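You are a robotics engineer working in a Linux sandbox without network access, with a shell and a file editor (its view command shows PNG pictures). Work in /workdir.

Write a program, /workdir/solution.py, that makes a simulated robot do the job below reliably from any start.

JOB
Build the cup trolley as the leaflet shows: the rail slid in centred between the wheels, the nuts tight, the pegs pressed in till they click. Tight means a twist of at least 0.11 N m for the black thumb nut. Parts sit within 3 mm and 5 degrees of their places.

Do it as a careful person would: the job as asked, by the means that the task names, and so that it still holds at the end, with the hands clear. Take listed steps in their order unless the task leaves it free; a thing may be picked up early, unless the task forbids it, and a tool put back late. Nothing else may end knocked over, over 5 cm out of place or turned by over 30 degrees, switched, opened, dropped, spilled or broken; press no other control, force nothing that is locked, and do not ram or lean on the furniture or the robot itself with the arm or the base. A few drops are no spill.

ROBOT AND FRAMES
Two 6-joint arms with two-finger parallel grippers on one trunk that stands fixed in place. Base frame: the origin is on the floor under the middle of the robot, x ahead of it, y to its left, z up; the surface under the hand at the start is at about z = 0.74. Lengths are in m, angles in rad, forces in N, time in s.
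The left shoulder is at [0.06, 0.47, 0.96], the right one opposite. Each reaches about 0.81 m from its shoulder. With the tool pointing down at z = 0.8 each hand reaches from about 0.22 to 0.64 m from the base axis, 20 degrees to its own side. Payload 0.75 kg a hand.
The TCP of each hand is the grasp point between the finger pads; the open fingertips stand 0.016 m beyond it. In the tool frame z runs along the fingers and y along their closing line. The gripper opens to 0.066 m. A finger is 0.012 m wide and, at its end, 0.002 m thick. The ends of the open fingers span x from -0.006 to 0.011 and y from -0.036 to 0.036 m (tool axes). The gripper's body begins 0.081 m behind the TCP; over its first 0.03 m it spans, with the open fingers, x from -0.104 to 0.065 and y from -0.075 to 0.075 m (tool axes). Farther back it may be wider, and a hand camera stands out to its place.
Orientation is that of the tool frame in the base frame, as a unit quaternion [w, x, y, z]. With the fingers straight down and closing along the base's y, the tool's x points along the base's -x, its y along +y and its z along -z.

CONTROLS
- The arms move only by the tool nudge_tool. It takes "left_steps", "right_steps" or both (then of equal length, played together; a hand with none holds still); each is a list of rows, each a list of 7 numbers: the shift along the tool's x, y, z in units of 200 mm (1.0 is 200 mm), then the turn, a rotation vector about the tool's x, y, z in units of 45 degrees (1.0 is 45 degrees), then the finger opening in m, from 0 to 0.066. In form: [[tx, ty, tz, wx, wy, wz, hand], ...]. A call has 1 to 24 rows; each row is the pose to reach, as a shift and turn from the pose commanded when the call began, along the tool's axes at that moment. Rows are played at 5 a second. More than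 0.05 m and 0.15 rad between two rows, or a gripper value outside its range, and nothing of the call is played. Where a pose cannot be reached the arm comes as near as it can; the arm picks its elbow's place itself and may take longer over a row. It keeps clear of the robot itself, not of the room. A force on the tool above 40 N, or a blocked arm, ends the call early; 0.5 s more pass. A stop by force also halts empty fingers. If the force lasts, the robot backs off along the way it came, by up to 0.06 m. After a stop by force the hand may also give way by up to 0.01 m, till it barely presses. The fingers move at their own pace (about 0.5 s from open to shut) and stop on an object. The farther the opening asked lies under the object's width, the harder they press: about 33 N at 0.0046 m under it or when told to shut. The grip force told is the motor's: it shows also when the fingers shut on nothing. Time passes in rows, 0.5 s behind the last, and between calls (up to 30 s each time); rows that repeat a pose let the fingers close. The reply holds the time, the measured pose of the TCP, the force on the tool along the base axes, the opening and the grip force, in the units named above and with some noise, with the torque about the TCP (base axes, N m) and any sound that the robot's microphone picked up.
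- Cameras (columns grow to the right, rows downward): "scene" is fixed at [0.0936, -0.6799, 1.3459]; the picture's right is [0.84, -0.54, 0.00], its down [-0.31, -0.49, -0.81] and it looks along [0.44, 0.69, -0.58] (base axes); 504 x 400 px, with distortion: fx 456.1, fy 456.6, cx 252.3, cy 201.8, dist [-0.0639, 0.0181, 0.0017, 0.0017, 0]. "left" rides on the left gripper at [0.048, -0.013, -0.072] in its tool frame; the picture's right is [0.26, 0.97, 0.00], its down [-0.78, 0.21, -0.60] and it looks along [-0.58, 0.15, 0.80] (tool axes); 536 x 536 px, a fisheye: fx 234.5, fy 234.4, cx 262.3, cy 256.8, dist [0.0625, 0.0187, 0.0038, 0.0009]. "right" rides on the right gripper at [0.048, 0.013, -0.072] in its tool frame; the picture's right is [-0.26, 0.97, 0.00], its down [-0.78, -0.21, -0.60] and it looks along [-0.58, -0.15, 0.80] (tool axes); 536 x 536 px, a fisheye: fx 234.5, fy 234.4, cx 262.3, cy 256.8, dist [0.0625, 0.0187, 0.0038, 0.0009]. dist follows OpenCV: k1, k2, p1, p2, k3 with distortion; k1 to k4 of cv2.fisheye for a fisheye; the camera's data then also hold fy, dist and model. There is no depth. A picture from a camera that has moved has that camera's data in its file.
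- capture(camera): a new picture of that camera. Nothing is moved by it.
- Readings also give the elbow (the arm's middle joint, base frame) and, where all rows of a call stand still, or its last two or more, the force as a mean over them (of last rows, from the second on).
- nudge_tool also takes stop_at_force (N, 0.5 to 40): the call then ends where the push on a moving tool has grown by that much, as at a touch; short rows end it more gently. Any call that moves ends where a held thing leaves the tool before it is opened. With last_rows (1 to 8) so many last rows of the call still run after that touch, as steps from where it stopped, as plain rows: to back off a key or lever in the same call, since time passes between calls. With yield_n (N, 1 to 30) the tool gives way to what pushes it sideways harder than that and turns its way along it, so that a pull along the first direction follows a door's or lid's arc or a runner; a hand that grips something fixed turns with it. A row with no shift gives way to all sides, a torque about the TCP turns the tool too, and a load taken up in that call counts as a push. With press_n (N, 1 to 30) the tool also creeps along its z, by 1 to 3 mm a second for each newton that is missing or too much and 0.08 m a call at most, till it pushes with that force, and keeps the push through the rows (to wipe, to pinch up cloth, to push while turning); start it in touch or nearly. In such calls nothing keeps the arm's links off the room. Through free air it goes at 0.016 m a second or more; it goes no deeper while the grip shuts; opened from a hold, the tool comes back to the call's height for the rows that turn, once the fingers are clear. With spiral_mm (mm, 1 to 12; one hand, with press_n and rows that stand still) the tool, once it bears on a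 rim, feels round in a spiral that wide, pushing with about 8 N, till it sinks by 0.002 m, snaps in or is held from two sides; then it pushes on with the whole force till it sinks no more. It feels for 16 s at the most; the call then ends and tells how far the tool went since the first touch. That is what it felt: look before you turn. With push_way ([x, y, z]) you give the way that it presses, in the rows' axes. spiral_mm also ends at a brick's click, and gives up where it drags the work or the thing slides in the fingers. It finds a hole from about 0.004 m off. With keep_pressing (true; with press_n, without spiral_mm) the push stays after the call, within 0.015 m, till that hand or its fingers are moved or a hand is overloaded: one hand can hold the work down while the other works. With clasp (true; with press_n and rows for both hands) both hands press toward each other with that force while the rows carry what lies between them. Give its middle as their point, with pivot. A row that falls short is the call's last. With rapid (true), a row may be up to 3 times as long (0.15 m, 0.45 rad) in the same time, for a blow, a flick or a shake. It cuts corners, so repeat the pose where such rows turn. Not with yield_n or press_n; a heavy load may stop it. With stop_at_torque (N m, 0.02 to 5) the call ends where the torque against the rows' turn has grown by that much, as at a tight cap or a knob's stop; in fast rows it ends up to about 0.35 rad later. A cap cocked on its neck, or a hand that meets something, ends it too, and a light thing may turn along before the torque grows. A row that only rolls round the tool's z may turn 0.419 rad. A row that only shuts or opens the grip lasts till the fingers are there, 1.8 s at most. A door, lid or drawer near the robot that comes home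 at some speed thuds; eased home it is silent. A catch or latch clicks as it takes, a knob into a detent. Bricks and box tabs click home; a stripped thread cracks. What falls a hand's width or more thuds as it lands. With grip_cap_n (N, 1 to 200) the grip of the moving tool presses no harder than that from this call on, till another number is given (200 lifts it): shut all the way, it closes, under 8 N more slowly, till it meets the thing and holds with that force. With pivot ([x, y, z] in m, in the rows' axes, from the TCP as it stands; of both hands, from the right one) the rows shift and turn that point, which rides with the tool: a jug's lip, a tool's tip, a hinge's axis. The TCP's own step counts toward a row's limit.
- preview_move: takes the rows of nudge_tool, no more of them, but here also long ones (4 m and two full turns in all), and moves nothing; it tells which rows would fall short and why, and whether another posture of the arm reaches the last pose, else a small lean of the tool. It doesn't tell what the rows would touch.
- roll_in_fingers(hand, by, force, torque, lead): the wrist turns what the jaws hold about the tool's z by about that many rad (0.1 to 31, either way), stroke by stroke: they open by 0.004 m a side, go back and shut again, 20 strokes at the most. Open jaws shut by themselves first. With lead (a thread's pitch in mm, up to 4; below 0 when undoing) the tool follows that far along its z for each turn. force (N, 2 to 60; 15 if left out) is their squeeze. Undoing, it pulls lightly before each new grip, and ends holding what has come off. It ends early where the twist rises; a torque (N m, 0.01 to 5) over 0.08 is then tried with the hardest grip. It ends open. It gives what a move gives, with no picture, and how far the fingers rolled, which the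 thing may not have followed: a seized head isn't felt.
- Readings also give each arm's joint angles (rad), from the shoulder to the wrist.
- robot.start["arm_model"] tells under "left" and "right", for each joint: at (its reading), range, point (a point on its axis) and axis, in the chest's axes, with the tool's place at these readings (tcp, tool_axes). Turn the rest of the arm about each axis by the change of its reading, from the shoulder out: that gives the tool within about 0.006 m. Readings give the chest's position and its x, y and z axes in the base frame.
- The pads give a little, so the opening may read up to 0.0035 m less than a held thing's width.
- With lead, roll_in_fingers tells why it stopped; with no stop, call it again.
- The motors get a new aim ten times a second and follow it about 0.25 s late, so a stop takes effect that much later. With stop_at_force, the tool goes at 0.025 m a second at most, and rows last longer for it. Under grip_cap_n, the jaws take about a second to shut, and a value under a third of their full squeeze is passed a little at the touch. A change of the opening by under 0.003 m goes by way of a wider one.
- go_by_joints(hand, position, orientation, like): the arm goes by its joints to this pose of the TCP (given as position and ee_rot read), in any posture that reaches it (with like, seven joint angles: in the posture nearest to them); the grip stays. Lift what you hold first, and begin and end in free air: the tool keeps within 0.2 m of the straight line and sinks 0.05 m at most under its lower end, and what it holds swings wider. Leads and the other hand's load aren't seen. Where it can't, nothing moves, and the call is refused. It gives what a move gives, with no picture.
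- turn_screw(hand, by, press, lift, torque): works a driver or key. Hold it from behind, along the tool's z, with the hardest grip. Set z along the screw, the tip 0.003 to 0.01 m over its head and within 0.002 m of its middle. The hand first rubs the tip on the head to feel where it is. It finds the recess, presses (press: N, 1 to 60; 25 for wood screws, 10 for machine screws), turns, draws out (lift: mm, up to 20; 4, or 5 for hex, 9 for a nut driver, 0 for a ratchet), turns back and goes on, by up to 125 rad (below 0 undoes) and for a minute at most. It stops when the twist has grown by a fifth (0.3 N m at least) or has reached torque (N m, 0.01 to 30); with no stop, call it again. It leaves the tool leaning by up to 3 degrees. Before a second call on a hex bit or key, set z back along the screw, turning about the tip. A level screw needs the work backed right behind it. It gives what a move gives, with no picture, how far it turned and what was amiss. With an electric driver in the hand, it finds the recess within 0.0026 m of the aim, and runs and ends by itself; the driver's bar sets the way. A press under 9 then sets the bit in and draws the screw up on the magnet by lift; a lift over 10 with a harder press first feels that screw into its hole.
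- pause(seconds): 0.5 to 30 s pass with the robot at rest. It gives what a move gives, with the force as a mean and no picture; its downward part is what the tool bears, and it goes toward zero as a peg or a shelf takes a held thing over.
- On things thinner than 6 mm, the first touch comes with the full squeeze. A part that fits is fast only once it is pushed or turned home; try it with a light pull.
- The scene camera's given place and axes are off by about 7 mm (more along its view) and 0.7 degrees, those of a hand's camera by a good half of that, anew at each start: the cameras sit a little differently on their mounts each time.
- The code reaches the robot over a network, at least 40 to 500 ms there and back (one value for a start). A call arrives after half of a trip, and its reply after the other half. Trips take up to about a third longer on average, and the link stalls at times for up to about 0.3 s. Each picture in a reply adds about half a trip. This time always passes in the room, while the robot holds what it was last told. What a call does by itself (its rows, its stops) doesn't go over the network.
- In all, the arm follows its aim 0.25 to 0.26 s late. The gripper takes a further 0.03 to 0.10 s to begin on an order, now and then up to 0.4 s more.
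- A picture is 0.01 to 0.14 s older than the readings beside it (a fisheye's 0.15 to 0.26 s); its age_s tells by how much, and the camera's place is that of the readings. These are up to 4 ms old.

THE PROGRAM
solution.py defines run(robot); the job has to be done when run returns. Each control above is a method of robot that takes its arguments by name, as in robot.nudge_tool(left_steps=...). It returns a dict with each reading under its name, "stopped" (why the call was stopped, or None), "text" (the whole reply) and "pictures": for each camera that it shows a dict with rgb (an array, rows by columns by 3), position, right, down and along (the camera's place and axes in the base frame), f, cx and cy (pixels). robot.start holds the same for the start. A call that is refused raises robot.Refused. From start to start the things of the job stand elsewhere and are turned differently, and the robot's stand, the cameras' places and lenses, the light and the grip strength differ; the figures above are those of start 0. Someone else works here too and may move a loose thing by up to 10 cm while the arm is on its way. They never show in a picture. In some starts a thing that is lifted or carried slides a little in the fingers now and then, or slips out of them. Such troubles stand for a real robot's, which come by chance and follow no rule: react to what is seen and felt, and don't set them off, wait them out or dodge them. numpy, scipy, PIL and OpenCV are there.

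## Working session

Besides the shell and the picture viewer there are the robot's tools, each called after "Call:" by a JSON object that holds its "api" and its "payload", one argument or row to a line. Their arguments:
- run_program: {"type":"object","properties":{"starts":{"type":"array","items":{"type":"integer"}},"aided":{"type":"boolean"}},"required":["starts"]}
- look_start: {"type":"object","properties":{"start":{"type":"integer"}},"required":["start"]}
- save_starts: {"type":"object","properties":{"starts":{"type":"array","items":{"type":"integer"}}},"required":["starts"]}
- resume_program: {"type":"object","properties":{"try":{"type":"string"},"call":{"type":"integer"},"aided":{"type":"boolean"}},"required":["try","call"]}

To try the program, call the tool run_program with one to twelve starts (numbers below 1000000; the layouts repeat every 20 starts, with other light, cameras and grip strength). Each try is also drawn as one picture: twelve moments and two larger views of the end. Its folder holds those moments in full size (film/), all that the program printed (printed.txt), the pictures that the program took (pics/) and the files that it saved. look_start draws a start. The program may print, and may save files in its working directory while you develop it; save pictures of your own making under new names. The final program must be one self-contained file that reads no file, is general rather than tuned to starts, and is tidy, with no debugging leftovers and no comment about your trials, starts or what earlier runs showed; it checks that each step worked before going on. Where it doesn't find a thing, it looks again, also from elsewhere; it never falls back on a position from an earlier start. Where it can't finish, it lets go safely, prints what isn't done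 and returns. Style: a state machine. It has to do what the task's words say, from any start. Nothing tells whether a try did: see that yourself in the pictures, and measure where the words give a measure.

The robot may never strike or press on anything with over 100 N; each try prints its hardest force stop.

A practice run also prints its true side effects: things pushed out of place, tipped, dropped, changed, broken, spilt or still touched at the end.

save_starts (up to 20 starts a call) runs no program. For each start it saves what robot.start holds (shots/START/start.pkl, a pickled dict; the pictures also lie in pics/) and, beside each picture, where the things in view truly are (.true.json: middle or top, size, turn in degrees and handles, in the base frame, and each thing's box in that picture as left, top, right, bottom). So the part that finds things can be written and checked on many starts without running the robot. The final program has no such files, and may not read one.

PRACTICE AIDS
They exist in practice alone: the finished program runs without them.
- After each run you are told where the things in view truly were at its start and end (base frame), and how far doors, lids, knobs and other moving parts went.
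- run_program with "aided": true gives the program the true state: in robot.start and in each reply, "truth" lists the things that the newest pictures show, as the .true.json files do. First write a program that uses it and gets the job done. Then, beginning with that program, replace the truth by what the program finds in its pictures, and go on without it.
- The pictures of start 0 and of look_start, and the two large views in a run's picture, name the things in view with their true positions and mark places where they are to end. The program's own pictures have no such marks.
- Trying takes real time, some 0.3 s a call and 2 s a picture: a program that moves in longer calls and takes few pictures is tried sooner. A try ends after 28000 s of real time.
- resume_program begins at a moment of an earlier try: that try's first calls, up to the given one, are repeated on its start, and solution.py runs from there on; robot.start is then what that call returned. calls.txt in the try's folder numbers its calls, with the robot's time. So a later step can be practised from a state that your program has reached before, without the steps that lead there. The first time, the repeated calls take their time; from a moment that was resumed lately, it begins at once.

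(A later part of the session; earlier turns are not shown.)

```bash
cd /workdir; cat src/plan.py
```

```text
from motion import *


# ---------------------------------------------------------------- where the hand may stand

REACH, UPRIGHT, FARTHEST = 0.592, 0.582, 0.73  # from the shoulder: of the wrist, and of upright and of tilted fingers
CHEST, CHEST_TOP = 0.185, 0.825  # front and top of the beam that carries the arms
DETOUR = 20
TILTS = np.array([0, 10, 18, 25, 31, 37, 43, 48]) * DEG
HEADINGS = np.arange(24) * 15 * DEG
GRIPS = {  # in mm: width, room on each side, height of the pinch, its depth in the fingers, lowest place of the tips
    "plate": (57.9, 4, 47, 7, 40), "axle": (9.7, 9, 25, 10, 14),
    "spacer": (16.6, 7, 5, 3.5, 1.5), "wheel": (36, 6, 8, 5, 1.5),
    "rail": (20, 7, 11, 8, 2), "deck": (39.4, 8, 18, 6, 11.5), "nut": (20, 7, 8.5, 5.5, 2),
    "pad": (55.6, 5.2, 10, 7, 2.5), "peg": (12, 4, 32, 8, 20)}


def opening_for(kind):
    return min(OPEN, (GRIPS[kind][0] + 2 * GRIPS[kind][1]) * MM)


def grasp_pose(kind, p, heading, tilt):
    """The tool's pose for pinching a part above the point p of its base."""
    _, _, height, depth, lowest = GRIPS[kind]
    height = max(height, lowest + 6 * np.sin(tilt) + depth * np.cos(tilt))
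    across = 0 if kind == "nut" and tilt == 0 else 3.5
    return pointing(p + height * MM * UP, heading, tilt) @ frame(-MM * np.array([across, 0, 16 - depth]))


def hand_points(opening):
    """Points on the underside of the hand, in the tool's frame."""
    cuts = np.array([(16, -5, 11, 0, 3), (0, -7, 13, 0, 10), (-20, -14, 17, 2, 19), (-40, -21, 25, 4, 25), (-60, -26, 28, 6, 25)])
    cuts = np.r_[cuts, (cuts[1:] + cuts[:-1]) / 2]
    finger = MM * np.array([(x, y, z) for z, x0, x1, y0, y1 in cuts for x in (x0, (x0 + x1) / 2, x1) for y in (y0, y1)])
    body = [(x, y, -81) for x in np.linspace(-104, 65, 15) for y in np.linspace(-75, 75, 13)]
    body += [(x, y, z) for x in (-104, 70) for y in np.linspace(-75, 75, 5) for z in (-115, -160)]
    body += [(x, y, -66) for x in (40, 52, 64) for y in (-24, -8, 8, 24)]
    return np.vstack(both_fingers(finger, opening) + [MM * np.array(body)])


OPEN_HAND = hand_points(OPEN)


def underside(part):
    """Points on the underside of a part, in its own frame."""
    P = np.c_[bench_grid((-0.12, -0.056), (0.121, 0.057), 8 * MM).reshape(-1, 2), np.zeros(31 * 15)]
    return P[part.shape.distance(P) < 4 * MM]


def clearances(P, things):
    """For each of several sets of points, how near it comes to each thing."""
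    low, high = P.reshape(-1, 3).min(0)[:2], P.reshape(-1, 3).max(0)[:2]
    near = [thing for thing in things if not isinstance(thing, Part)
            or norm(thing.xy - np.clip(thing.xy, low, high)) < thing.radius + 0.02]
    return np.array([thing.distance(P).min(-1) for thing in near])


def strain(hand, T):
    """How awkward a pose is for an arm; infinite if it is out of reach, or too near the robot's chest."""
    q, stretch = inverse(hand, T), norm(wrist(hand, T))
    if not 0.2 < stretch < REACH or q[1] > 67 * DEG or not 10 * DEG < q[4] < 105 * DEG or abs(q[5]) > 140 * DEG:
        return np.inf
    P = apply(T, OPEN_HAND)
    room = P[P[:, 2] < CHEST_TOP, 0].min(initial=np.inf) - CHEST
    return (2 * ramp(stretch, 0.56, REACH) ** 2 + 3 * ramp(q[1], 64.5 * DEG, 67 * DEG) ** 2 + 0.25 * q[5] ** 2 + 0.5 * q[3] ** 2
            + (8 * ramp(room, 12 * MM, -5 * MM) ** 2 if room > -5 * MM else np.inf))


def stance_cost(hand, poses, points, things):
    """The cost of each of some poses of the tool, by reach, tilt and the room round the hand."""
    costs = np.array([max(strain(hand, T), strain(hand, raised(T, 0.07)))
                      + 2.5 * (np.arccos(np.clip(-T[2, 2], -1, 1)) / (30 * DEG)) ** 2 for T in poses])
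    able = np.flatnonzero(np.isfinite(costs))
    if len(able):
        P = np.array([apply(poses[k], points) for k in able])
        room = clearances(P, things)
        costs[able] += np.sum(4 * ramp(room, 12 * MM, 0) ** 2 + 30 * ramp(room, 1 * MM, -4 * MM), 0)
        costs[able[(room[-1] < -2 * MM) | (P[..., 2].min(1) < TABLE - MM)]] = np.inf
    return costs


def stance_costs(hand, kind, base, things, tilts=TILTS, headings=HEADINGS):
    """The cost of pinching a part that has a pose, for each tilt and heading of the tool in the part's frame."""
    poses = [base @ grasp_pose(kind, np.zeros(3), heading, tilt) for tilt in tilts for heading in headings]
    return stance_cost(hand, poses, hand_points(opening_for(kind)), things).reshape(len(tilts), len(headings))


Move = namedtuple("Move", "cost hand grip grasp goal", defaults=[None] * 4)


def holds(part):
    """The grips, spots and headings for pinching a part; the plate across the two studs at one end, or by one axle."""
    if part.kind == "plate":
        return [("plate", spot * (1, 0, 0), HEADINGS[::12]) for spot in STUDS[::2]] + [
            ("axle", spot, HEADINGS) for spot in STUDS if not part.has("wheel")]
    if part.kind == "rail":
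        return [("rail", np.array([-RAIL_GRIP, 0, 0]), HEADINGS[:1])]
    return [(part.kind, np.zeros(3), HEADINGS)]


def best_move(part, goal, things, tilts=TILTS):
    """The easiest way for one hand to pick a part up and take it to a pose; the ground is the last of the things."""
    best, others = Move(np.inf), [thing for thing in things if thing is not part]
    for hand in SIDE:
        for grip, spot, headings in holds(part):
            start = stance_costs(hand, grip, part.pose @ frame(spot), others, tilts, headings) + 25 * (grip == "axle")
            for end in [goal, goal @ frame(R=rot_z(np.pi))][:1 + (part.kind == "deck")]:
                if start.min() >= best.cost:
                    break
                finish = stance_costs(hand, grip, end @ frame(spot), others, tilts, headings)
                costs = start + (finish.min(1, keepdims=True) if part.kind in ROUND else finish)
                i, j = np.unravel_index(costs.argmin(), costs.shape)
                if part.kind in ROUND:
                    end = end @ frame(R=rot_z(headings[finish[i].argmin()] - headings[j]))
                if costs[i, j] < best.cost:
                    best = Move(costs[i, j], hand, grip, grasp_pose(grip, spot, headings[j], tilts[i]), end)
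    return best


def free_places(part, things, ground, reserved):
    """Poses on the table where a part would have room, away from reserved points."""
    xy = bench_grid((0.26, -0.36), (0.6, 0.33), 0.02).reshape(-1, 2)
    yaw = yaw_of(part.pose)
    P = at_height(xy, 0)[:, None] + underside(part)[::1 if part.kind in ROUND else 3] @ rot_z(yaw).T
    room = np.min([thing.distance(P).min(1) for thing in things if thing is not part], 0)
    room = np.minimum(room, ground.cells(ground.inside, P[..., :2]).min(1) - 0.01)
    if len(reserved):
        room = np.minimum(room, cKDTree(reserved[:, :2]).query(P[..., :2])[0].min(1) + 0.01)
    return [(on_table(*p, yaw), 4 * ramp(d, 0.04, 0.02)) for p, d in zip(xy, room) if d > 0.02]


def best_stop(part, goal, things, ground, reserved, tilts=TILTS):
    """A move to a free place from which the part can be taken on to its goal, at worst by a second stop; before it, the cost."""
    others, offers = [thing for thing in things if thing is not part], []
    givers = {hand: min(stance_costs(hand, grip, part.pose @ frame(spot), others, TILTS, headings).min()
                        for grip, spot, headings in holds(part)) for hand in SIDE}
    takers = [hand for hand in SIDE if np.isfinite(stance_costs(hand, part.kind, goal, [ground], tilts).min())]
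    for place, cost in free_places(part, things, ground, reserved):
        far = {hand: norm(place[:2, 3] - shoulder(hand)[:2]) for hand in SIDE}
        give = [givers[hand] + 12 * ramp(far[hand], 0.58, 0.72) ** 2 for hand in SIDE if far[hand] < FARTHEST]
        take = [8 * ramp(far[hand], 0.52, 0.62) + DETOUR * (far[hand] > UPRIGHT + HAND * np.sin(tilts[-1]))
                for hand in takers if far[hand] < FARTHEST]
        if give and take:
            offers.append((cost + min(give) + min(take) + 6 * norm(place[:2, 3] - part.xy), cost, place))
    best, tried = (np.inf, Move(np.inf)), []
    for _, cost, place in sorted(offers, key=lambda offer: offer[0]):
        if len(tried) < (5 if best[0] < DETOUR else 25) and all(norm(place[:2, 3] - xy) > 0.035 for xy in tried):
            tried.append(place[:2, 3])
            first = best_move(part, place, things)
            if first.cost + cost < best[0]:
                again = DETOUR + min(stance_costs(hand, part.kind, place, others).min() for hand in takers)
                cost += first.cost + min(again, best_move(Part(part.kind, place), goal, others, tilts).cost)
                best = (cost, first) if cost < best[0] else best
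    return best


def way_over(A, B, hand, points, things, margin, step):
    """Poses from A to B: straight up, across as low as is safe, and straight down."""
    start, end = inverse(hand, A), inverse(hand, B)
    n = 2 + int(max(norm(B[:3, 3] - A[:3, 3]) / step, np.abs(end - start).max() / (3.5 * step)))
    across = [frame(p, forward(hand, q)[:3, :3]) for p, q in zip(np.linspace(A[:3, 3], B[:3, 3], n), np.linspace(start, end, n))]
    for height in np.arange(min(A[2, 3], B[2, 3]), TABLE + 0.3, 0.01):
        level = [raised(T, max(0, height - T[2, 3])) for T in across]
        P = np.array([apply(T, points) for T in level])
        P = np.vstack([P, (P[1:] + P[:-1]) / 2])
        if min(clearances(P, things).min(), P[..., 2].min() - TABLE) > margin:
            break
    return line(A, level[0], step) + level[1:] + line(level[-1], B, step)


# ---------------------------------------------------------------- where the trolley is built

RAIL_GRIP, RAIL_START = 42 * MM, -0.197
BOTHER = {"holder": np.inf, "deck": 25, "rail": 25, "pad": 3, "nut": 3, "spacer": 3, "wheel": 3}


def zone(pose, x0, x1, half):
    """Points on the table that fill a strip along a pose's x."""
    xy = bench_grid((x0, -half), (x1 + MM, half + MM), half / round(half / 0.008)).reshape(-1, 2)
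    return apply(pose, np.c_[xy, np.zeros(len(xy))])


def stand(station, margin):
    """The table under the finished trolley."""
    return np.vstack([zone(station, -0.076 - margin, 0.076 + margin, 0.05 + margin),
                      zone(station, -0.11 - margin, 0.11 + margin, 0.01 + margin)])


def lane(station, margin):
    """The table under the rail as it comes in."""
    return zone(station, RAIL_START - 0.11 - margin, -0.08, 0.02 + margin)


def slide_way(start, station, bend=0.0):
    """The plate's poses as it slides to the station, turning as little as may be; the way may be bent to one side."""
    turn = wrapped(yaw_of(station) - yaw_of(start), np.pi)
    way = line(start, on_table(*station[:2, 3], yaw_of(start) + turn), 0.012 / (1 + abs(bend)), 0.1)
    aside = np.r_[bend * np.cross(UP, gap(start, station)[:3]), 0, 0, 0]
    return [nudged(T, aside * np.sin(np.pi * k / len(way))) for k, T in enumerate(way, 1)]


def track(way, margin):
    """The table over which the plate slides."""
    under = zone(frame(), -0.075 - margin, 0.075 + margin, 0.042 + margin)
    return np.vstack([apply(T, under) for T in way])


def in_the_way(way, station, parts, margin):
    """The parts that lie on the plate's way or where the trolley is to stand, or would be left where the rail comes in."""
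    taken, feed = np.vstack([stand(station, margin), track(way, 0.7 * margin)]), lane(station, margin)

    def lies_on(part, P):
        P = P[norm(P[:, :2] - part.xy) < part.radius]
        return len(P) and part.distance(P).min() < 0

    return [part for part in parts if part.kind in BOTHER
            and (lies_on(part, taken) or part.kind not in ("spacer", "wheel", "rail") and lies_on(part, feed))]


def best_way(start, station, parts, ground, margin):
    """The plate's way to a station for which least has to be moved aside; before it, its cost."""
    def bother(way):
        return sum(BOTHER[part.kind] for part in in_the_way(way, station, parts, margin))

    least, best = bother([station]), (np.inf, None)
    for bend in (0, 0.1, -0.1, 0.2, -0.2, 0.35, -0.35):
        cost, way = 20 * abs(bend), slide_way(start, station, bend)
        if cost + least < best[0] and (not bend or ground.cells(ground.inside, track(way, 0)[:, :2]).min() > 4 * MM):
            best = min(best, (cost + bother(way), way), key=lambda offer: offer[0])
    return best


def lean_costs(hand, P, margin, most):
    """What it costs to tilt the tool so far that it reaches points."""
    far = norm(P[:, :2] - shoulder(hand)[:2]) + margin
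    lean = np.arcsin(ramp(far, UPRIGHT, UPRIGHT + HAND))
    return np.where(lean <= most, 0.6 * ramp(far, 0.555, UPRIGHT) + 2 * (lean / (30 * DEG)) ** 2, np.inf)


def station_strain(station, margin):
    """How hard the work is at a station: wheels and rail come from the right, deck, nuts and pegs from the left."""
    studs, around = apply(station, STUDS), apply(station, np.r_[PEG_HOLES, -PEG_HOLES])
    wheels = np.minimum(lean_costs("right", studs, margin, 34 * DEG), 3.5 + lean_costs("left", studs, margin, 30 * DEG))
    nuts = np.minimum(lean_costs("left", studs, margin, 0), 4 + lean_costs("right", studs, margin, 0))
    pegs = np.minimum(lean_costs("left", around, margin, 25 * DEG), 3 + lean_costs("right", around, margin, 25 * DEG))
    deck = min(lean_costs("left", station[None, :3, 3], margin, 25 * DEG)[0], 25)
    cost = 2 * wheels.sum() + deck + nuts.sum() + pegs.sum()
    if not np.isfinite(cost) or lane(station, margin)[:, 0].min() < CHEST + 2 * margin:
        return np.inf
    return cost + min(feed_strain(station, tilt, margin) for tilt in TILTS[:4])


def feed_strain(station, tilt, margin):
    """How hard it is for the right arm to bring the rail in with a tilt of the tool."""
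    return 4 * (tilt / (30 * DEG)) ** 2 + max(
        strain("right", grasp_pose("rail", apply(station, (x, 0, 0.019)), yaw_of(station), tilt))
        for x in (RAIL_START - RAIL_GRIP, -0.08 + 2.5 * margin))


def choose_station(plate, world, ground):
    """The place for the plate that makes the work easiest."""
    places = [on_table(x, y, yaw) for x in np.arange(0.30, 0.49, 0.01) for y in np.arange(-0.17, 0.19, 0.01)
              for yaw in np.arange(40, 151, 10) * DEG]
    best = (np.inf, None)
    for cost, place in sorted(((station_strain(place, 8 * MM), place) for place in places), key=lambda offer: offer[0]):
        inside = ground.cells(ground.inside, zone(place, -0.076, 0.076, 0.05)[:, :2]).min()
        cost += 6 * ramp(inside, 0.05, 0.015) ** 2
        if cost < best[0] and inside > 0.012 and ground.distance(lane(place, 0.015)).min() > 0:
            cost += best_way(plate.pose, place, world.parts, ground, 16 * MM)[0]
            cost += sum(3 * ramp(peg.distance(stand(place, 0)).min(), 0.05, 0.015) for peg in world.of_kind("peg"))
            best = min(best, (cost, place), key=lambda offer: offer[0])
    if best[1] is None:
        raise Trouble("there is no room to build the trolley")
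    return best[1]
```

```bash
cd /workdir; cat src/hands.py
```

```text
from plan import *


# ---------------------------------------------------------------- looking, picking and putting

LOOKOUTS = [  # x, y to the hand's own side, z, and the tool's tilt and turn in degrees
    (0.28, 0.33, 0.97, 0, -45), (0.37, 0.33, 0.97, 0, 20), (0.52, 0.29, 0.97, 5, 0), (0.50, 0.10, 0.97, 15, 35), (0.36, 0.07, 0.96, 5, 0)]
ASIDES = [(0, 0, 0, 0, 0), (-0.03, 0.06, 0.02, 0, -35), (0.01, -0.02, -0.04, 5, 18)]
PLAY = {  # how far a part may have moved in the fingers, in mm and degrees along the tool's axes: as a rule, and after a slip
    "rail": ((0.05, 0.4, 0.05, 0.02, 1.5, 0.7), (4, 0.5, 4, 0.02, 10, 3)),
    "deck": ((2, 0.5, 1, 1, 2, 2), (4, 0.5, 4, 2, 10, 6)),
    "peg": ((0.15, 0.4, 0.05, 0.3, 3, 0.1), (2, 0.5, 3, 0.3, 10, 0.1)),
    "ring": ((1.5, 0.2, 1, 0.1, 0.1, 0.1), (3, 0.2, 3, 0.1, 0.1, 0.1))}


def lookout(hand, x, y, z, tilt=0, turn=0):
    p = (x, y * SIDE[hand], z)
    return pointing(p, bearing(hand, p) + turn * DEG * SIDE[hand], tilt * DEG)


class Hands:
    """What the robot can do with the parts on its table."""

    def __init__(self, robot):
        self.world = World()
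        self.body = Body(robot, self.world)
        self.arms, self.ground = self.body.arms, None
        self.lost, self.misses = None, []

    def things(self):
        return self.world.parts + ([self.ground] if self.ground else [])

    # -- moving about

    def travel(self, arm, T, opening=None):
        """Takes the hand over everything on the table to a pose."""
        if not arm.reaches(T):
            raise Trouble("the hand doesn't reach so far")
        points, margin, step = hand_points(max(arm.width, opening or 0)), 0.02, 0.035
        if arm.held:
            points = np.vstack([points, apply(arm.grasp, underside(arm.held))])
            margin, step = (0.022, 0.03) if arm.held.kind in ROUND else (0.035, 0.02)
        way = way_over(arm.tool, T, arm.hand, points, self.things(), margin, step) if self.ground else line(arm.tool, T, 0.04)
        if opening is not None:
            arm.opening = opening
        if not self.body.follow(arm, way):
            raise Trouble("the arm was stopped on its way")

    def park(self, arm):
        T = lookout(arm.hand, 0.28, 0.42, 0.98)
        if norm(gap(arm.tool, T)[:3]) > 0.05:
            self.travel(arm, T)

    def use(self, hand):
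        """Gives an arm the table to itself."""
        for arm in self.arms.values():
            if arm.hand != hand:
                self.park(arm)
        return self.arms[hand]

    # -- looking

    def look_round(self, aside):
        """Pictures of the whole table from both hands, with the marks of parts in them."""
        views = []
        gc.collect()
        for hand, order in (("right", 1), ("left", -1)):
            arm, seen = self.use(hand), []
            self.body.retrack(arm)
            for place in LOOKOUTS[::order]:
                self.travel(arm, lookout(hand, *np.add(place, aside)), OPEN)
                seen.append(self.body.snap(arm))
            if not self.ground:
                arm.calibration.mount = fit_mount(seen, nominal_mount(hand))
            views += seen[::-order]
        for view in views:
            view.mask_hand(self.world.arms[view.hand].mount, OPEN)
            self.world.locate(view)
            view.colours, plan = colours(view), Plan(view)
            view.marks = [Mark(view, kind, *found) for kind in LOOKS for found in plan.find(kind, LIKELY)]
        return views

    def look_closely(self, xy, *loose):
        """Pictures of one place from three sides."""
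        arm, views = self.use(min(SIDE, key=lambda hand: norm(xy - shoulder(hand)[:2]))), []
        self.body.retrack(arm)
        for aside in ((-0.02, -0.06, 0), (-0.02, 0.06, 0), (-0.09, 0, 0)):
            p = at_height(xy, 0.15) + rot_z(bearing(arm.hand, xy)) @ aside
            poses = [pointing(p, bearing(arm.hand, p), tilt) for tilt in TILTS]
            self.travel(arm, poses[stance_cost(arm.hand, poses, OPEN_HAND, self.things()).argmin()], OPEN)
            views.append(self.look(arm, *loose))
        return views

    def look(self, arm, *loose):
        """Takes a picture and fits the map to it; loose parts may have shifted a little."""
        world, view = self.world, self.body.snap(arm)
        held = [arm.held] if arm.held else []
        for part in held:
            part.pose = view.tool @ arm.grasp
        for part in loose:
            world.add(part, (3 * MM, 3 * MM, 3 * DEG))
        for peg in [part for part in held + list(loose) if part.kind == "peg"]:
            view.unmask(apply(peg.pose, (0, 0, 61 * MM)), 6 * MM)
        world.solve([view], world.outlines(view, held), (9, 7, 5, 4, 3))
        for outline in world.outlines(view, held):
            if outline.part in loose and outline.support() < 0.6:
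                self.find_again(outline, held)
        outlines = [outline for outline in world.outlines(view, held) if outline.support() > 0.35]
        world.solve([view], outlines, (3, 2, 2))
        world.commit()
        arm.calibration.slip = view.slip
        view.support = {outline.part: outline.support() for outline in outlines}
        if arm.held:
            self.see_held(arm, view)
        return view

    def find_again(self, outline, held):
        """Looks for a part a little farther off, and takes that place if it fits clearly better."""
        world, view, part = self.world, outline.view, outline.part
        before, support = part.pose, outline.support()
        part.pose = outline.search(12 * MM, 14 * DEG * (part.radius > 0.1))[1]
        spread = (3 * MM, 3 * MM, MM, 1e-4, 1e-4, 3 * DEG)
        if fit_alone([view], part, world.parts + held, part.pose, spread, (5, 4, 3, 2)) < support + 0.08:
            part.pose = before
        else:
            part.pose = raised(part.pose, before[2, 3] - part.pose[2, 3])
            world.add(part, (3 * MM, 3 * MM, 3 * DEG))
            world.solve([view], world.outlines(view, held), (5, 4, 3))

    def see_held(self, arm, view):
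        """Finds how the part lies in the fingers: much as before, unless a slip fits the picture clearly better."""
        part, fits = arm.held, []
        pinch = view.tool @ frame((3.5 * MM, 0, (16 - GRIPS[part.kind][3]) * MM))
        steady, slipped = np.array(PLAY.get(part.kind, PLAY["ring"])) * np.repeat((MM, DEG), 3)
        near = [(x, z) for z in (0, -2, 2) for x in (0, -1.5, 1.5, -3, 3)] if part.kind in RINGS else [(0, 0)]
        tries = [(x, z, steady, (5, 4, 3, 3, 2, 2), 0.02 * np.hypot(x, z)) for x, z in near]
        tries += [(x, z, slipped, (12, 9, 7, 5, 4, 3, 2, 2), 0.18) for z in (0, 5) for x in (0, -4, 4)]
        across = -apply(arm.grasp, GRIPS[part.kind][2] * MM * UP)[1] * (part.kind in ROUND)
        for x, z, spread, reaches, doubt in tries:
            aside = np.r_[view.tool[:3, :3] @ (x * MM, across, z * MM), 0, 0, 0]
            part.pose = nudged(view.tool @ arm.grasp, aside)
            support = fit_alone([view], part, [], nudged(pinch, aside), spread, reaches)
            fits.append((support - doubt, support, part.pose))
            if support > 0.8:
                break
        _, view.held, part.pose = max(fits, key=lambda fit: fit[0])
        if view.held < 0.3 or not self.holds(arm, part.kind):
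            raise Trouble(f"the {part.kind} isn't properly in the fingers")
        arm.grasp = inv(view.tool) @ part.pose

    # -- picking and putting

    @staticmethod
    def holds(arm, kind):
        return abs(arm.width - (GRIPS[kind][0] - 1) * MM) < 4 * MM

    def take_hold(self, part, move):
        """Closes the fingers on a part; gives the arm."""
        if move.hand is None:
            raise Trouble(f"no way to move the {part.kind}")
        arm, body = self.use(move.hand), self.body
        body.retrack(arm)
        self.travel(arm, raised(part.pose @ move.grasp, 0.04), opening_for(move.grip))
        view = self.look(arm, part)
        if view.support.get(part, 0) < 0.45 and len(Outline(view, part, self.world.parts).P) > 15:
            self.misses.append(Part(part.kind, part.pose))
            raise Trouble(f"the {part.kind} isn't where it was")
        T = part.pose @ move.grasp
        body.follow(arm, line(arm.tool, raised(T, 0.025)) + line(raised(T, 0.025), T, 0.007))
        body.reach(arm, T, 1.3 * MM, 1.2 * MM, 4)
        print("   at", gap(T, arm.tool)[:3] / MM)  # dev
        if norm(gap(T, arm.tool)[:3]) > 7 * MM:
            raise Trouble(f"the hand doesn't get to the {part.kind}")
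        body.grip(arm, 0, 2)
        if part.kind not in RINGS:
            self.look(arm, part)
        self.world.remove(part)
        arm.held, arm.grip, arm.grasp = part, move.grip, inv(arm.tool) @ part.pose
        if not self.holds(arm, move.grip):
            raise Trouble(f"the fingers missed the {part.kind}")
        return arm

    def pick(self, part, move):
        arm = self.take_hold(part, move)
        if part.kind == "deck":
            self.draw_near(arm)
        self.body.lift(arm, 0.03 if part.kind in ROUND else 0.045, 0.008)
        return arm

    def draw_near(self, arm):
        """Slides a heavy part over the table, by the clearest way, to where the arm can lift it."""
        xy, P = arm.held.xy, apply(arm.held.pose, underside(arm.held))
        excess = norm(xy - shoulder(arm.hand)[:2]) - 0.585
        if excess > 0.01:
            ways = [-excess / np.cos(a) * rot_z(bearing(arm.hand, xy) + a)[:, 0] for a in np.arange(-45, 46, 15) * DEG]
            way = max(ways, key=lambda d: min(clearances(np.array([P + d / 2, P + d]), self.things()).min(), 0.01) - 0.1 * norm(d))
            self.body.go(arm, nudged(arm.tool, np.r_[way + 2 * MM * UP, 0, 0, 0]), 0.008, free=False)

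    def let_go(self, arm):
        """Opens the fingers and takes them straight up; the part counts as lost till it is seen in its place."""
        self.lost, arm.held = arm.held, None
        self.lost.pose = arm.tool @ arm.grasp
        self.body.grip(arm, opening_for(arm.grip), 2)
        self.body.lift(arm, 0.04)
        return self.lost

    def put(self, arm, place):
        """Sets the held part down on the table."""
        self.travel(arm, raised(place, 0.04) @ inv(arm.grasp))
        self.body.go(arm, raised(place, -0.5 * MM) @ inv(arm.grasp), 0.006, free=False)
        self.leave(arm)

    def leave(self, arm):
        """Lets go of a part that stands on the table, and looks where it is."""
        part = self.let_go(arm)
        part.pose = on_table(*part.xy, yaw_of(part.pose))
        if self.look(arm, self.world.add(part)).support.get(part, 0) < 0.45:
            raise Trouble(f"the {part.kind} isn't where it was put")
        self.lost = None

    def slide(self, plate, move, way):
        """Pulls the plate over the table, as it is too heavy to lift at arm's length."""
        arm = self.take_hold(plate, move)
        self.body.follow(arm, [T @ inv(arm.grasp) for T in line(plate.pose, way[0], 0.012) + way[1:]], free=False)
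        self.leave(arm)

    def shift(self, part, move):
        self.put(self.pick(part, move), move.goal)
```

```bash
cd /workdir; sed -n 1,330p src/job.py
```

```text
from hands import *


# ---------------------------------------------------------------- the job

STUD_TIP, SHOULDER, DECK_TOP, BOSS_TOP, PIN_TOUCH = MM * np.array([56, 38, 50, 62, 43])
PIN, WHEELBASE = 7 * MM, 112 * MM
PIN_FIT = {"depth": 1.7 * MM, "push": 2.2, "test": 4.5}
PITCH, FREE_RUN, STROKE, TIGHT = 1 * MM, 36.0, 2.8, 0.11
PATIENCE, MOST_STEPS = 7, 150


def leans(part):
    return part.pose[2, 2] < np.cos(8 * DEG)


def lies_flat(part):
    return part.pose[2, 3] < TABLE + 3 * MM and not leans(part)


class Job(Hands):
    """The steps of the leaflet as states; each does one part and names the next state."""

    def __init__(self, robot):
        super().__init__(robot)
        self.state, self.steps = "survey", 0
        self.plate, self.station, self.way = None, None, None
        self.history = []  # dev
        self.troubles, self.loose_nut, self.turned, self.unclicked, self.centred = [], None, 0.0, 0, False

    def step(self):
        """Runs the present state; a trouble leads to recovery, and too many without progress to giving up."""
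        try:
            self.state, self.steps = getattr(self, self.state)(), self.steps + 1
        except (Trouble, ValueError, IndexError) as trouble:
            print(f"{self.state}: {trouble}")
            import traceback; isinstance(trouble, Trouble) or print(traceback.format_exc()); self.history.append(self.state)  # dev
            self.troubles.append(self.state)
            self.state = "recover"
        if self.state != "done" and (len(self.troubles) > PATIENCE or self.steps > MOST_STEPS):
            self.state = self.give_up()

    # -- what the steps share

    def reserved(self):
        if self.plate.has("rail"):
            return stand(self.plate.pose, 0.02)
        return np.vstack([stand(self.station, 0.02), lane(self.station, 0.01), track(self.way, 0.01)])

    def free_seats(self, kind, spots):
        taken = self.plate.has(kind)
        return [frame(spot + SEAT[kind] * MM * UP) for spot in spots if all(norm(spot[:2] - T[:2, 3]) > 0.01 for T in taken)]

    def build_in(self, kind, seat):
        self.plate.join(kind, seat)
        self.lost, self.troubles = None, []

    def fetch(self, parts, seat, tilts=TILTS):
        """Picks up the part that is easiest to take to a seat, by way of a stop on the table if it is far or leans."""
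        parts = [part for part in parts if not lies_flat(part)] or parts
        for _ in range(3):
            goal, things = self.plate.pose @ seat, self.things()
            move, part = min(((best_move(part, goal, things, tilts), part) for part in parts), key=lambda o: o[0].cost)
            move = Move(np.inf) if leans(part) else move
            if move.cost > 12:
                cost, first, stopping = min((best_stop(part, goal, things, self.ground, self.reserved(), tilts) + (part,)
                                             for part in parts), key=lambda o: o[0])
                if cost + 4 < move.cost:
                    self.shift(stopping, first)
                    continue
            if np.isfinite(move.cost):
                arm = self.pick(part, move)
                return arm, frame(seat[:3, 3], self.plate.pose[:3, :3].T @ move.goal[:3, :3])
        raise Trouble(f"no way to bring the {parts[0].kind}")

    def over(self, arm, seat, height, base=None):
        """The tool's pose that holds its part over a seat on the trolley or another base, at a height above the table."""
        return (base or self.plate).pose @ raised(seat, height - seat[2, 3]) @ inv(arm.grasp)

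    def see(self, arm, base=None):
        """A look at the trolley or another base, which must be about where it was."""
        base = base or self.plate
        view = self.look(arm, base)
        if view.support.get(base, 0) < 0.4:
            raise Trouble(f"the {base.kind} isn't where it was")
        return view

    def align(self, arm, target, base=None):
        """Looks and corrects till the held part is where it should be, as the trolley stands."""
        for _ in range(3):
            self.see(arm, base)
            off = norm(gap(arm.tool, target())[:2])
            self.body.reach(arm, target())
            if off < 4 * MM:
                break

    def work_in(self, arm, at, rim, radius, swing=0.0, depth=2.5 * MM, push=3.2, test=2.0, sizes=(1, 2)):
        """Lowers the held part past a rim; while it bears on that, moves it about under a light push. Tells if it sank."""
        def sunk():
            print(f"   sunk {-gap(at(rim), arm.tool)[2] / MM:.1f}", gap(at(rim), arm.tool)[:2] / MM)  # dev
            return gap(at(rim), arm.tool)[2] < -depth

        way = line(arm.tool, at(rim + 3 * MM), 2.5 * MM) + line(at(rim + 3 * MM), at(rim - 2 * MM), 0.8 * MM)
        self.body.press(arm, way + way[-1:] * 3, np.r_[np.zeros(len(way)), np.linspace(test / 3, test, 3)])
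        for size in sizes:
            if sunk():
                return True
            way = twisted(wiggled(at(rim - MM), size * radius), (at(rim) @ arm.grasp)[:3, 3], min(size, 2) * swing)
            self.body.press(arm, way + [at(rim - 2 * MM)], [push] * len(way) + [max(push, test)])
        return sunk()

    def enter(self, arm, at, rim, radius, base=None, **options):
        """Works the held part in past a rim; where it doesn't go, lifts it, takes new aim and feels wider."""
        for sizes in ((1, 2), (1, 2, 3), (2, 3, 4), (1.5, 2.5, 3.5)):
            if self.work_in(arm, at, rim, radius, sizes=sizes, **options):
                return
            self.body.go(arm, at(rim + 5 * MM), 0.004)
            self.align(arm, lambda: at(rim + 4 * MM), base)
        raise Trouble(f"the {arm.held.kind} doesn't go in")

    def face_station(self, part):
        """Names that end of a long part its front which points more the station's way."""
        if abs(wrapped(yaw_of(part.pose) - yaw_of(self.station))) > np.pi / 2:
            part.turn_round()
            self.world.add(part, (2 * MM, 2 * MM, 2 * DEG))

    def stands_well(self):
        """Whether the trolley can be built where the plate stands."""
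        plate = self.plate
        return station_strain(plate.pose, 0) < station_strain(self.station, 8 * MM) + 5 \
            and not in_the_way([plate.pose], plate.pose, self.world.parts, 4 * MM)

    def right_way_round(self, view, seat):
        """The deck's seat, turned so that its peg holes lie as a view shows them."""
        return max((seat, seat @ frame(R=rot_z(np.pi))),
                   key=lambda place: Outline(view, Part("deck", self.plate.pose @ place), self.world.parts).support())

    def find_on(self, view, kind, seat, most):
        """Looks for a part on its seat or up to a height over it; gives the support and how far it lies from the seat."""
        fits = []
        for z in np.arange(0, most + MM, 2 * MM):
            part = Part("spacer top" if kind == "spacer" else kind, self.plate.pose @ raised(seat, z))
            support = fit_alone([view], part, self.world.parts, part.pose, np.r_[0.5, 0.5, 2, 1, 1, 1] * MM, (4, 3, 2, 2))
            fits.append((support, gap(self.plate.pose @ seat, part.pose)[:3]))
        return max(fits, key=lambda fit: fit[0] - 150 * norm(fit[1][:2]))

    # -- the states

    def survey(self):
        """Finds every part that isn't built in yet; looks again from elsewhere while one is missing."""
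        world, views = self.world, []
        trolley = [self.plate] if self.plate and self.plate.joined else []
        built = [kind for part in trolley for kind in ["plate"] + [joined for joined, _ in part.joined]]
        wanted = {kind: count - built.count(kind) for kind, count in COUNT.items()}
        for aside in ASIDES:
            views += self.look_round(aside)
            self.ground = survey(world, views, wanted, trolley, self.misses)
            missing = [kind for kind, count in wanted.items() if len(world.of_kind(kind)) < count]
            if not missing:
                break
            print("missing", missing)  # dev
        else:
            self.lost = Part(missing[0], self.plate.pose) if trolley else None
            raise Trouble("can't find the " + ", ".join(missing))
        self.plate = world.of_kind("plate")[0]
        if self.plate.has("rail"):
            return "nuts" if self.plate.has("deck") else "centre_rail"
        if not (trolley and self.stands_well()):
            self.station = choose_station(self.plate, world, self.ground)
            self.way = [self.station]
        return "set_plate"

    def recover(self):
        """Frees the hands after a trouble."""
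        for arm in self.arms.values():
            if arm.held:
                self.put_aside(arm)
            elif arm.tool[2, 3] < TABLE + 0.1:
                self.body.grip(arm, min(max(arm.width + 0.008, 0.029), OPEN), 2)
                self.body.lift(arm, 0.05)
        if self.lost and self.lost is self.plate:
            if not self.plate.joined:
                self.world.remove(self.plate)
            self.lost = None
        return "search" if self.lost else "survey"

    def put_aside(self, arm):
        """Sets down what a hand holds: a peg in its holder, other parts where there is room, failing that where they are."""
        part = arm.held
        if part is self.plate:
            self.leave(arm)
        elif not self.holds(arm, part.kind) or self.troubles[-2:] == ["recover"] * 2:
            self.let_go(arm)
        elif part.kind == "peg" and self.troubles[-1] != "recover":
            self.return_peg(arm)
        else:
            self.body.lift(arm, 0.03, 0.008)
            part.pose = arm.tool @ arm.grasp
            places = [(cost + 20 * norm(place[:2, 3] - part.xy) + strain(arm.hand, place @ inv(arm.grasp)), place)
                      for place, cost in free_places(part, self.things(), self.ground, self.reserved())]
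            if not places:
                raise Trouble(f"there is no room for the {part.kind}")
            self.put(arm, min(places, key=lambda offer: offer[0])[1])

    def search(self):
        """Looks for a lost part round the place where it left the fingers; it may have fallen on its seat."""
        part, plate, self.lost = self.lost, self.plate, None
        broken_off = [state for state in self.troubles if state not in ("recover", "search")][-1]
        if part in self.world.parts:
            self.world.remove(part)
        views = self.look_closely(part.xy, plate)
        support, place = hunt(views, part, self.world.parts), inv(plate.pose) @ part.pose
        print(f"   hunt {part.kind} {support:.2f}", place[:3, 3] / MM, turn_of(place[:3, :3]) / DEG)  # dev
        if support < 0.36 or part.pose[2, 2] < np.cos(50 * DEG):
            return "survey"
        if not self.take_as_seated(part.kind, place, views[0]):
            if lies_flat(part):
                part.pose = on_table(*part.xy, yaw_of(part.pose))
            self.world.add(part, (2 * MM, 2 * MM, 2 * DEG))
        return broken_off

    def take_as_seated(self, kind, place, view):
        """Builds in a part that was found at a place on the trolley, if that is its seat; a nut may be just on its stud."""
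        spots = STUDS if kind in ("spacer", "wheel", "nut") else [place[:3, 3] * (kind == "rail", 0, 0)]
        for seat in self.free_seats(kind, spots):
            off = place[:3, 3] - seat[:3, 3]
            if kind != "peg" and norm(off[:2]) < 3 * MM and -4 * MM < off[2] < (9 if spots is STUDS else 3) * MM \
                    and (kind in ROUND or abs(place[1, 0]) < 0.05 and abs(seat[0, 3]) < 0.05):
                self.build_in(kind, self.right_way_round(view, seat) if kind == "deck" else seat)
                if kind == "nut":
                    arms = sorted(self.arms.values(), key=lambda arm: norm((self.plate.pose @ seat)[:3, 3] - shoulder(arm.hand)))
                    self.loose_nut, self.turned = (arms[0], seat), 0.0
                return True
        return False

    def return_peg(self, arm):
        holder, pegs = self.world.of_kind("holder")[0], self.world.of_kind("peg")
        seats = [frame((x, 0, 0), rot_z(turn)) for x in PEG_ROW for turn in HEADINGS
                 if all(norm(apply(holder.pose, (x, 0, 0))[:2] - peg.xy) > 0.01 for peg in pegs)]
        points = hand_points(opening_for("peg"))
        seat = min(seats, key=lambda seat: stance_cost(arm.hand, [self.over(arm, seat, 0, holder)], points, self.things())[0])
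        at = partial(self.over, arm, seat, base=holder)
        self.travel(arm, at(PIN + 15 * MM))
        self.align(arm, lambda: at(PIN + 4 * MM), holder)
        self.enter(arm, at, PIN, 0.9 * MM, holder, **PIN_FIT)
        self.body.go(arm, at(0), 0.002, free=False)
        self.leave(arm)

    def set_plate(self):
        """Slides the plate to the station; in stages, if no hand can hold it all the way."""
        plate = self.plate
        self.face_station(plate)
        if self.stands_well():
            self.station, self.way = plate.pose, [plate.pose]
            return "spacers"
        way = best_way(plate.pose, self.station, self.world.parts, self.ground, 13 * MM)[1]
        if way is None:
            raise Trouble("the peg holder is in the way")
        self.way, offers = way, []
        if in_the_way(way, self.station, self.world.parts, 13 * MM):
            return "clear"
        for k in range(3):
            stage = way[:len(way) - k * len(way) // 3]
            move = best_move(plate, stage[-1], self.things())
            if move.hand and all(self.arms[move.hand].reaches(T @ move.grasp) for T in stage):
                offers.append((move.cost + (-3 if move.grip == "axle" else 6) * k, move, stage))
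        if not offers:
            raise Trouble("no way to move the plate")
        self.slide(plate, *min(offers, key=lambda offer: offer[0])[1:])
        return "set_plate"

    def clear(self):
        """Moves aside a part that lies where the trolley is to be built."""
        blocking = in_the_way(self.way, self.station, self.world.parts, 13 * MM)
        offers = [best_stop(part, raised(self.station, 0.04), self.things(), self.ground, self.reserved(),
                            TILTS[:1] if part.kind == "nut" else TILTS) + (part,) for part in blocking]
        _, move, part = min(offers, key=lambda offer: offer[0])
        self.shift(part, move)
        return "set_plate"

    def spacers(self):
        return "spacers" if self.slip_on("spacer") else "wheels"

    def wheels(self):
        return "wheels" if self.slip_on("wheel") else "rail"

    def slip_on(self, kind):
        """Puts a spacer or a wheel on the next axle; tells whether there was one."""
        seats = self.free_seats(kind, STUDS)
        if not seats:
            return False
        arm, seat = self.fetch(self.world.of_kind(kind), seats[0])
        at = partial(self.over, arm, seat)
        self.travel(arm, at(STUD_TIP + 12 * MM))
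        self.align(arm, lambda: at(STUD_TIP + 5 * MM))
        self.enter(arm, at, STUD_TIP, 1.3 * MM, push=2.2)
        self.enter(arm, at, SHOULDER, 1.1 * MM, swing=6 * DEG)
        self.body.go(arm, at(seat[2, 3] + 2 * MM), 0.004, free=False)
        print("   down", gap(at(seat[2, 3]), arm.tool)[:3] / MM)  # dev
        self.let_go(arm)
        support, off = self.find_on(self.see(arm), kind, seat, 8 * MM)
        print(f"   seat {support:.2f}", off / MM)  # dev
        if support < 0.55 or off[2] > 3 * MM:
            raise Trouble(f"the {kind} isn't on its seat")
        self.build_in(kind, seat)
        return True

    def feed_tilt(self):
        return min(TILTS[:4], key=lambda tilt: [feed_strain(self.plate.pose, tilt, margin) for margin in (6 * MM, 0)])

    def rail(self):
        """Slides the rail in till it lies in both pairs of wheels; draws it out again if that fails."""
        if self.plate.has("rail"):
            return "centre_rail"
        if not self.stands_well():
            return "survey"
        body, plate, rail = self.body, self.plate, self.world.of_kind("rail")[0]
        self.face_station(rail)
        arm, seat = self.fetch([rail], frame((RAIL_START, 0, SEAT["rail"] * MM)), [self.feed_tilt()])

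        def at(front, lift):
            slope = (lift - 0.7 * MM) / (front + WHEELBASE / 2) if front > 0 else 0
            return plate.pose @ frame((front, 0, seat[2, 3] + lift), rot_y(-slope)) @ frame((-0.11, 0, 0)) @ inv(arm.grasp)

        self.travel(arm, at(RAIL_START + 0.11, 15 * MM))
        self.align(arm, lambda: at(RAIL_START + 0.11, 3 * MM))
        try:
            for pair in (-WHEELBASE / 2, WHEELBASE / 2):
                self.pass_wheels(arm, at, pair)
            body.go(arm, at(WHEELBASE / 2 + 13 * MM, 0), 0.003, free=False)
```

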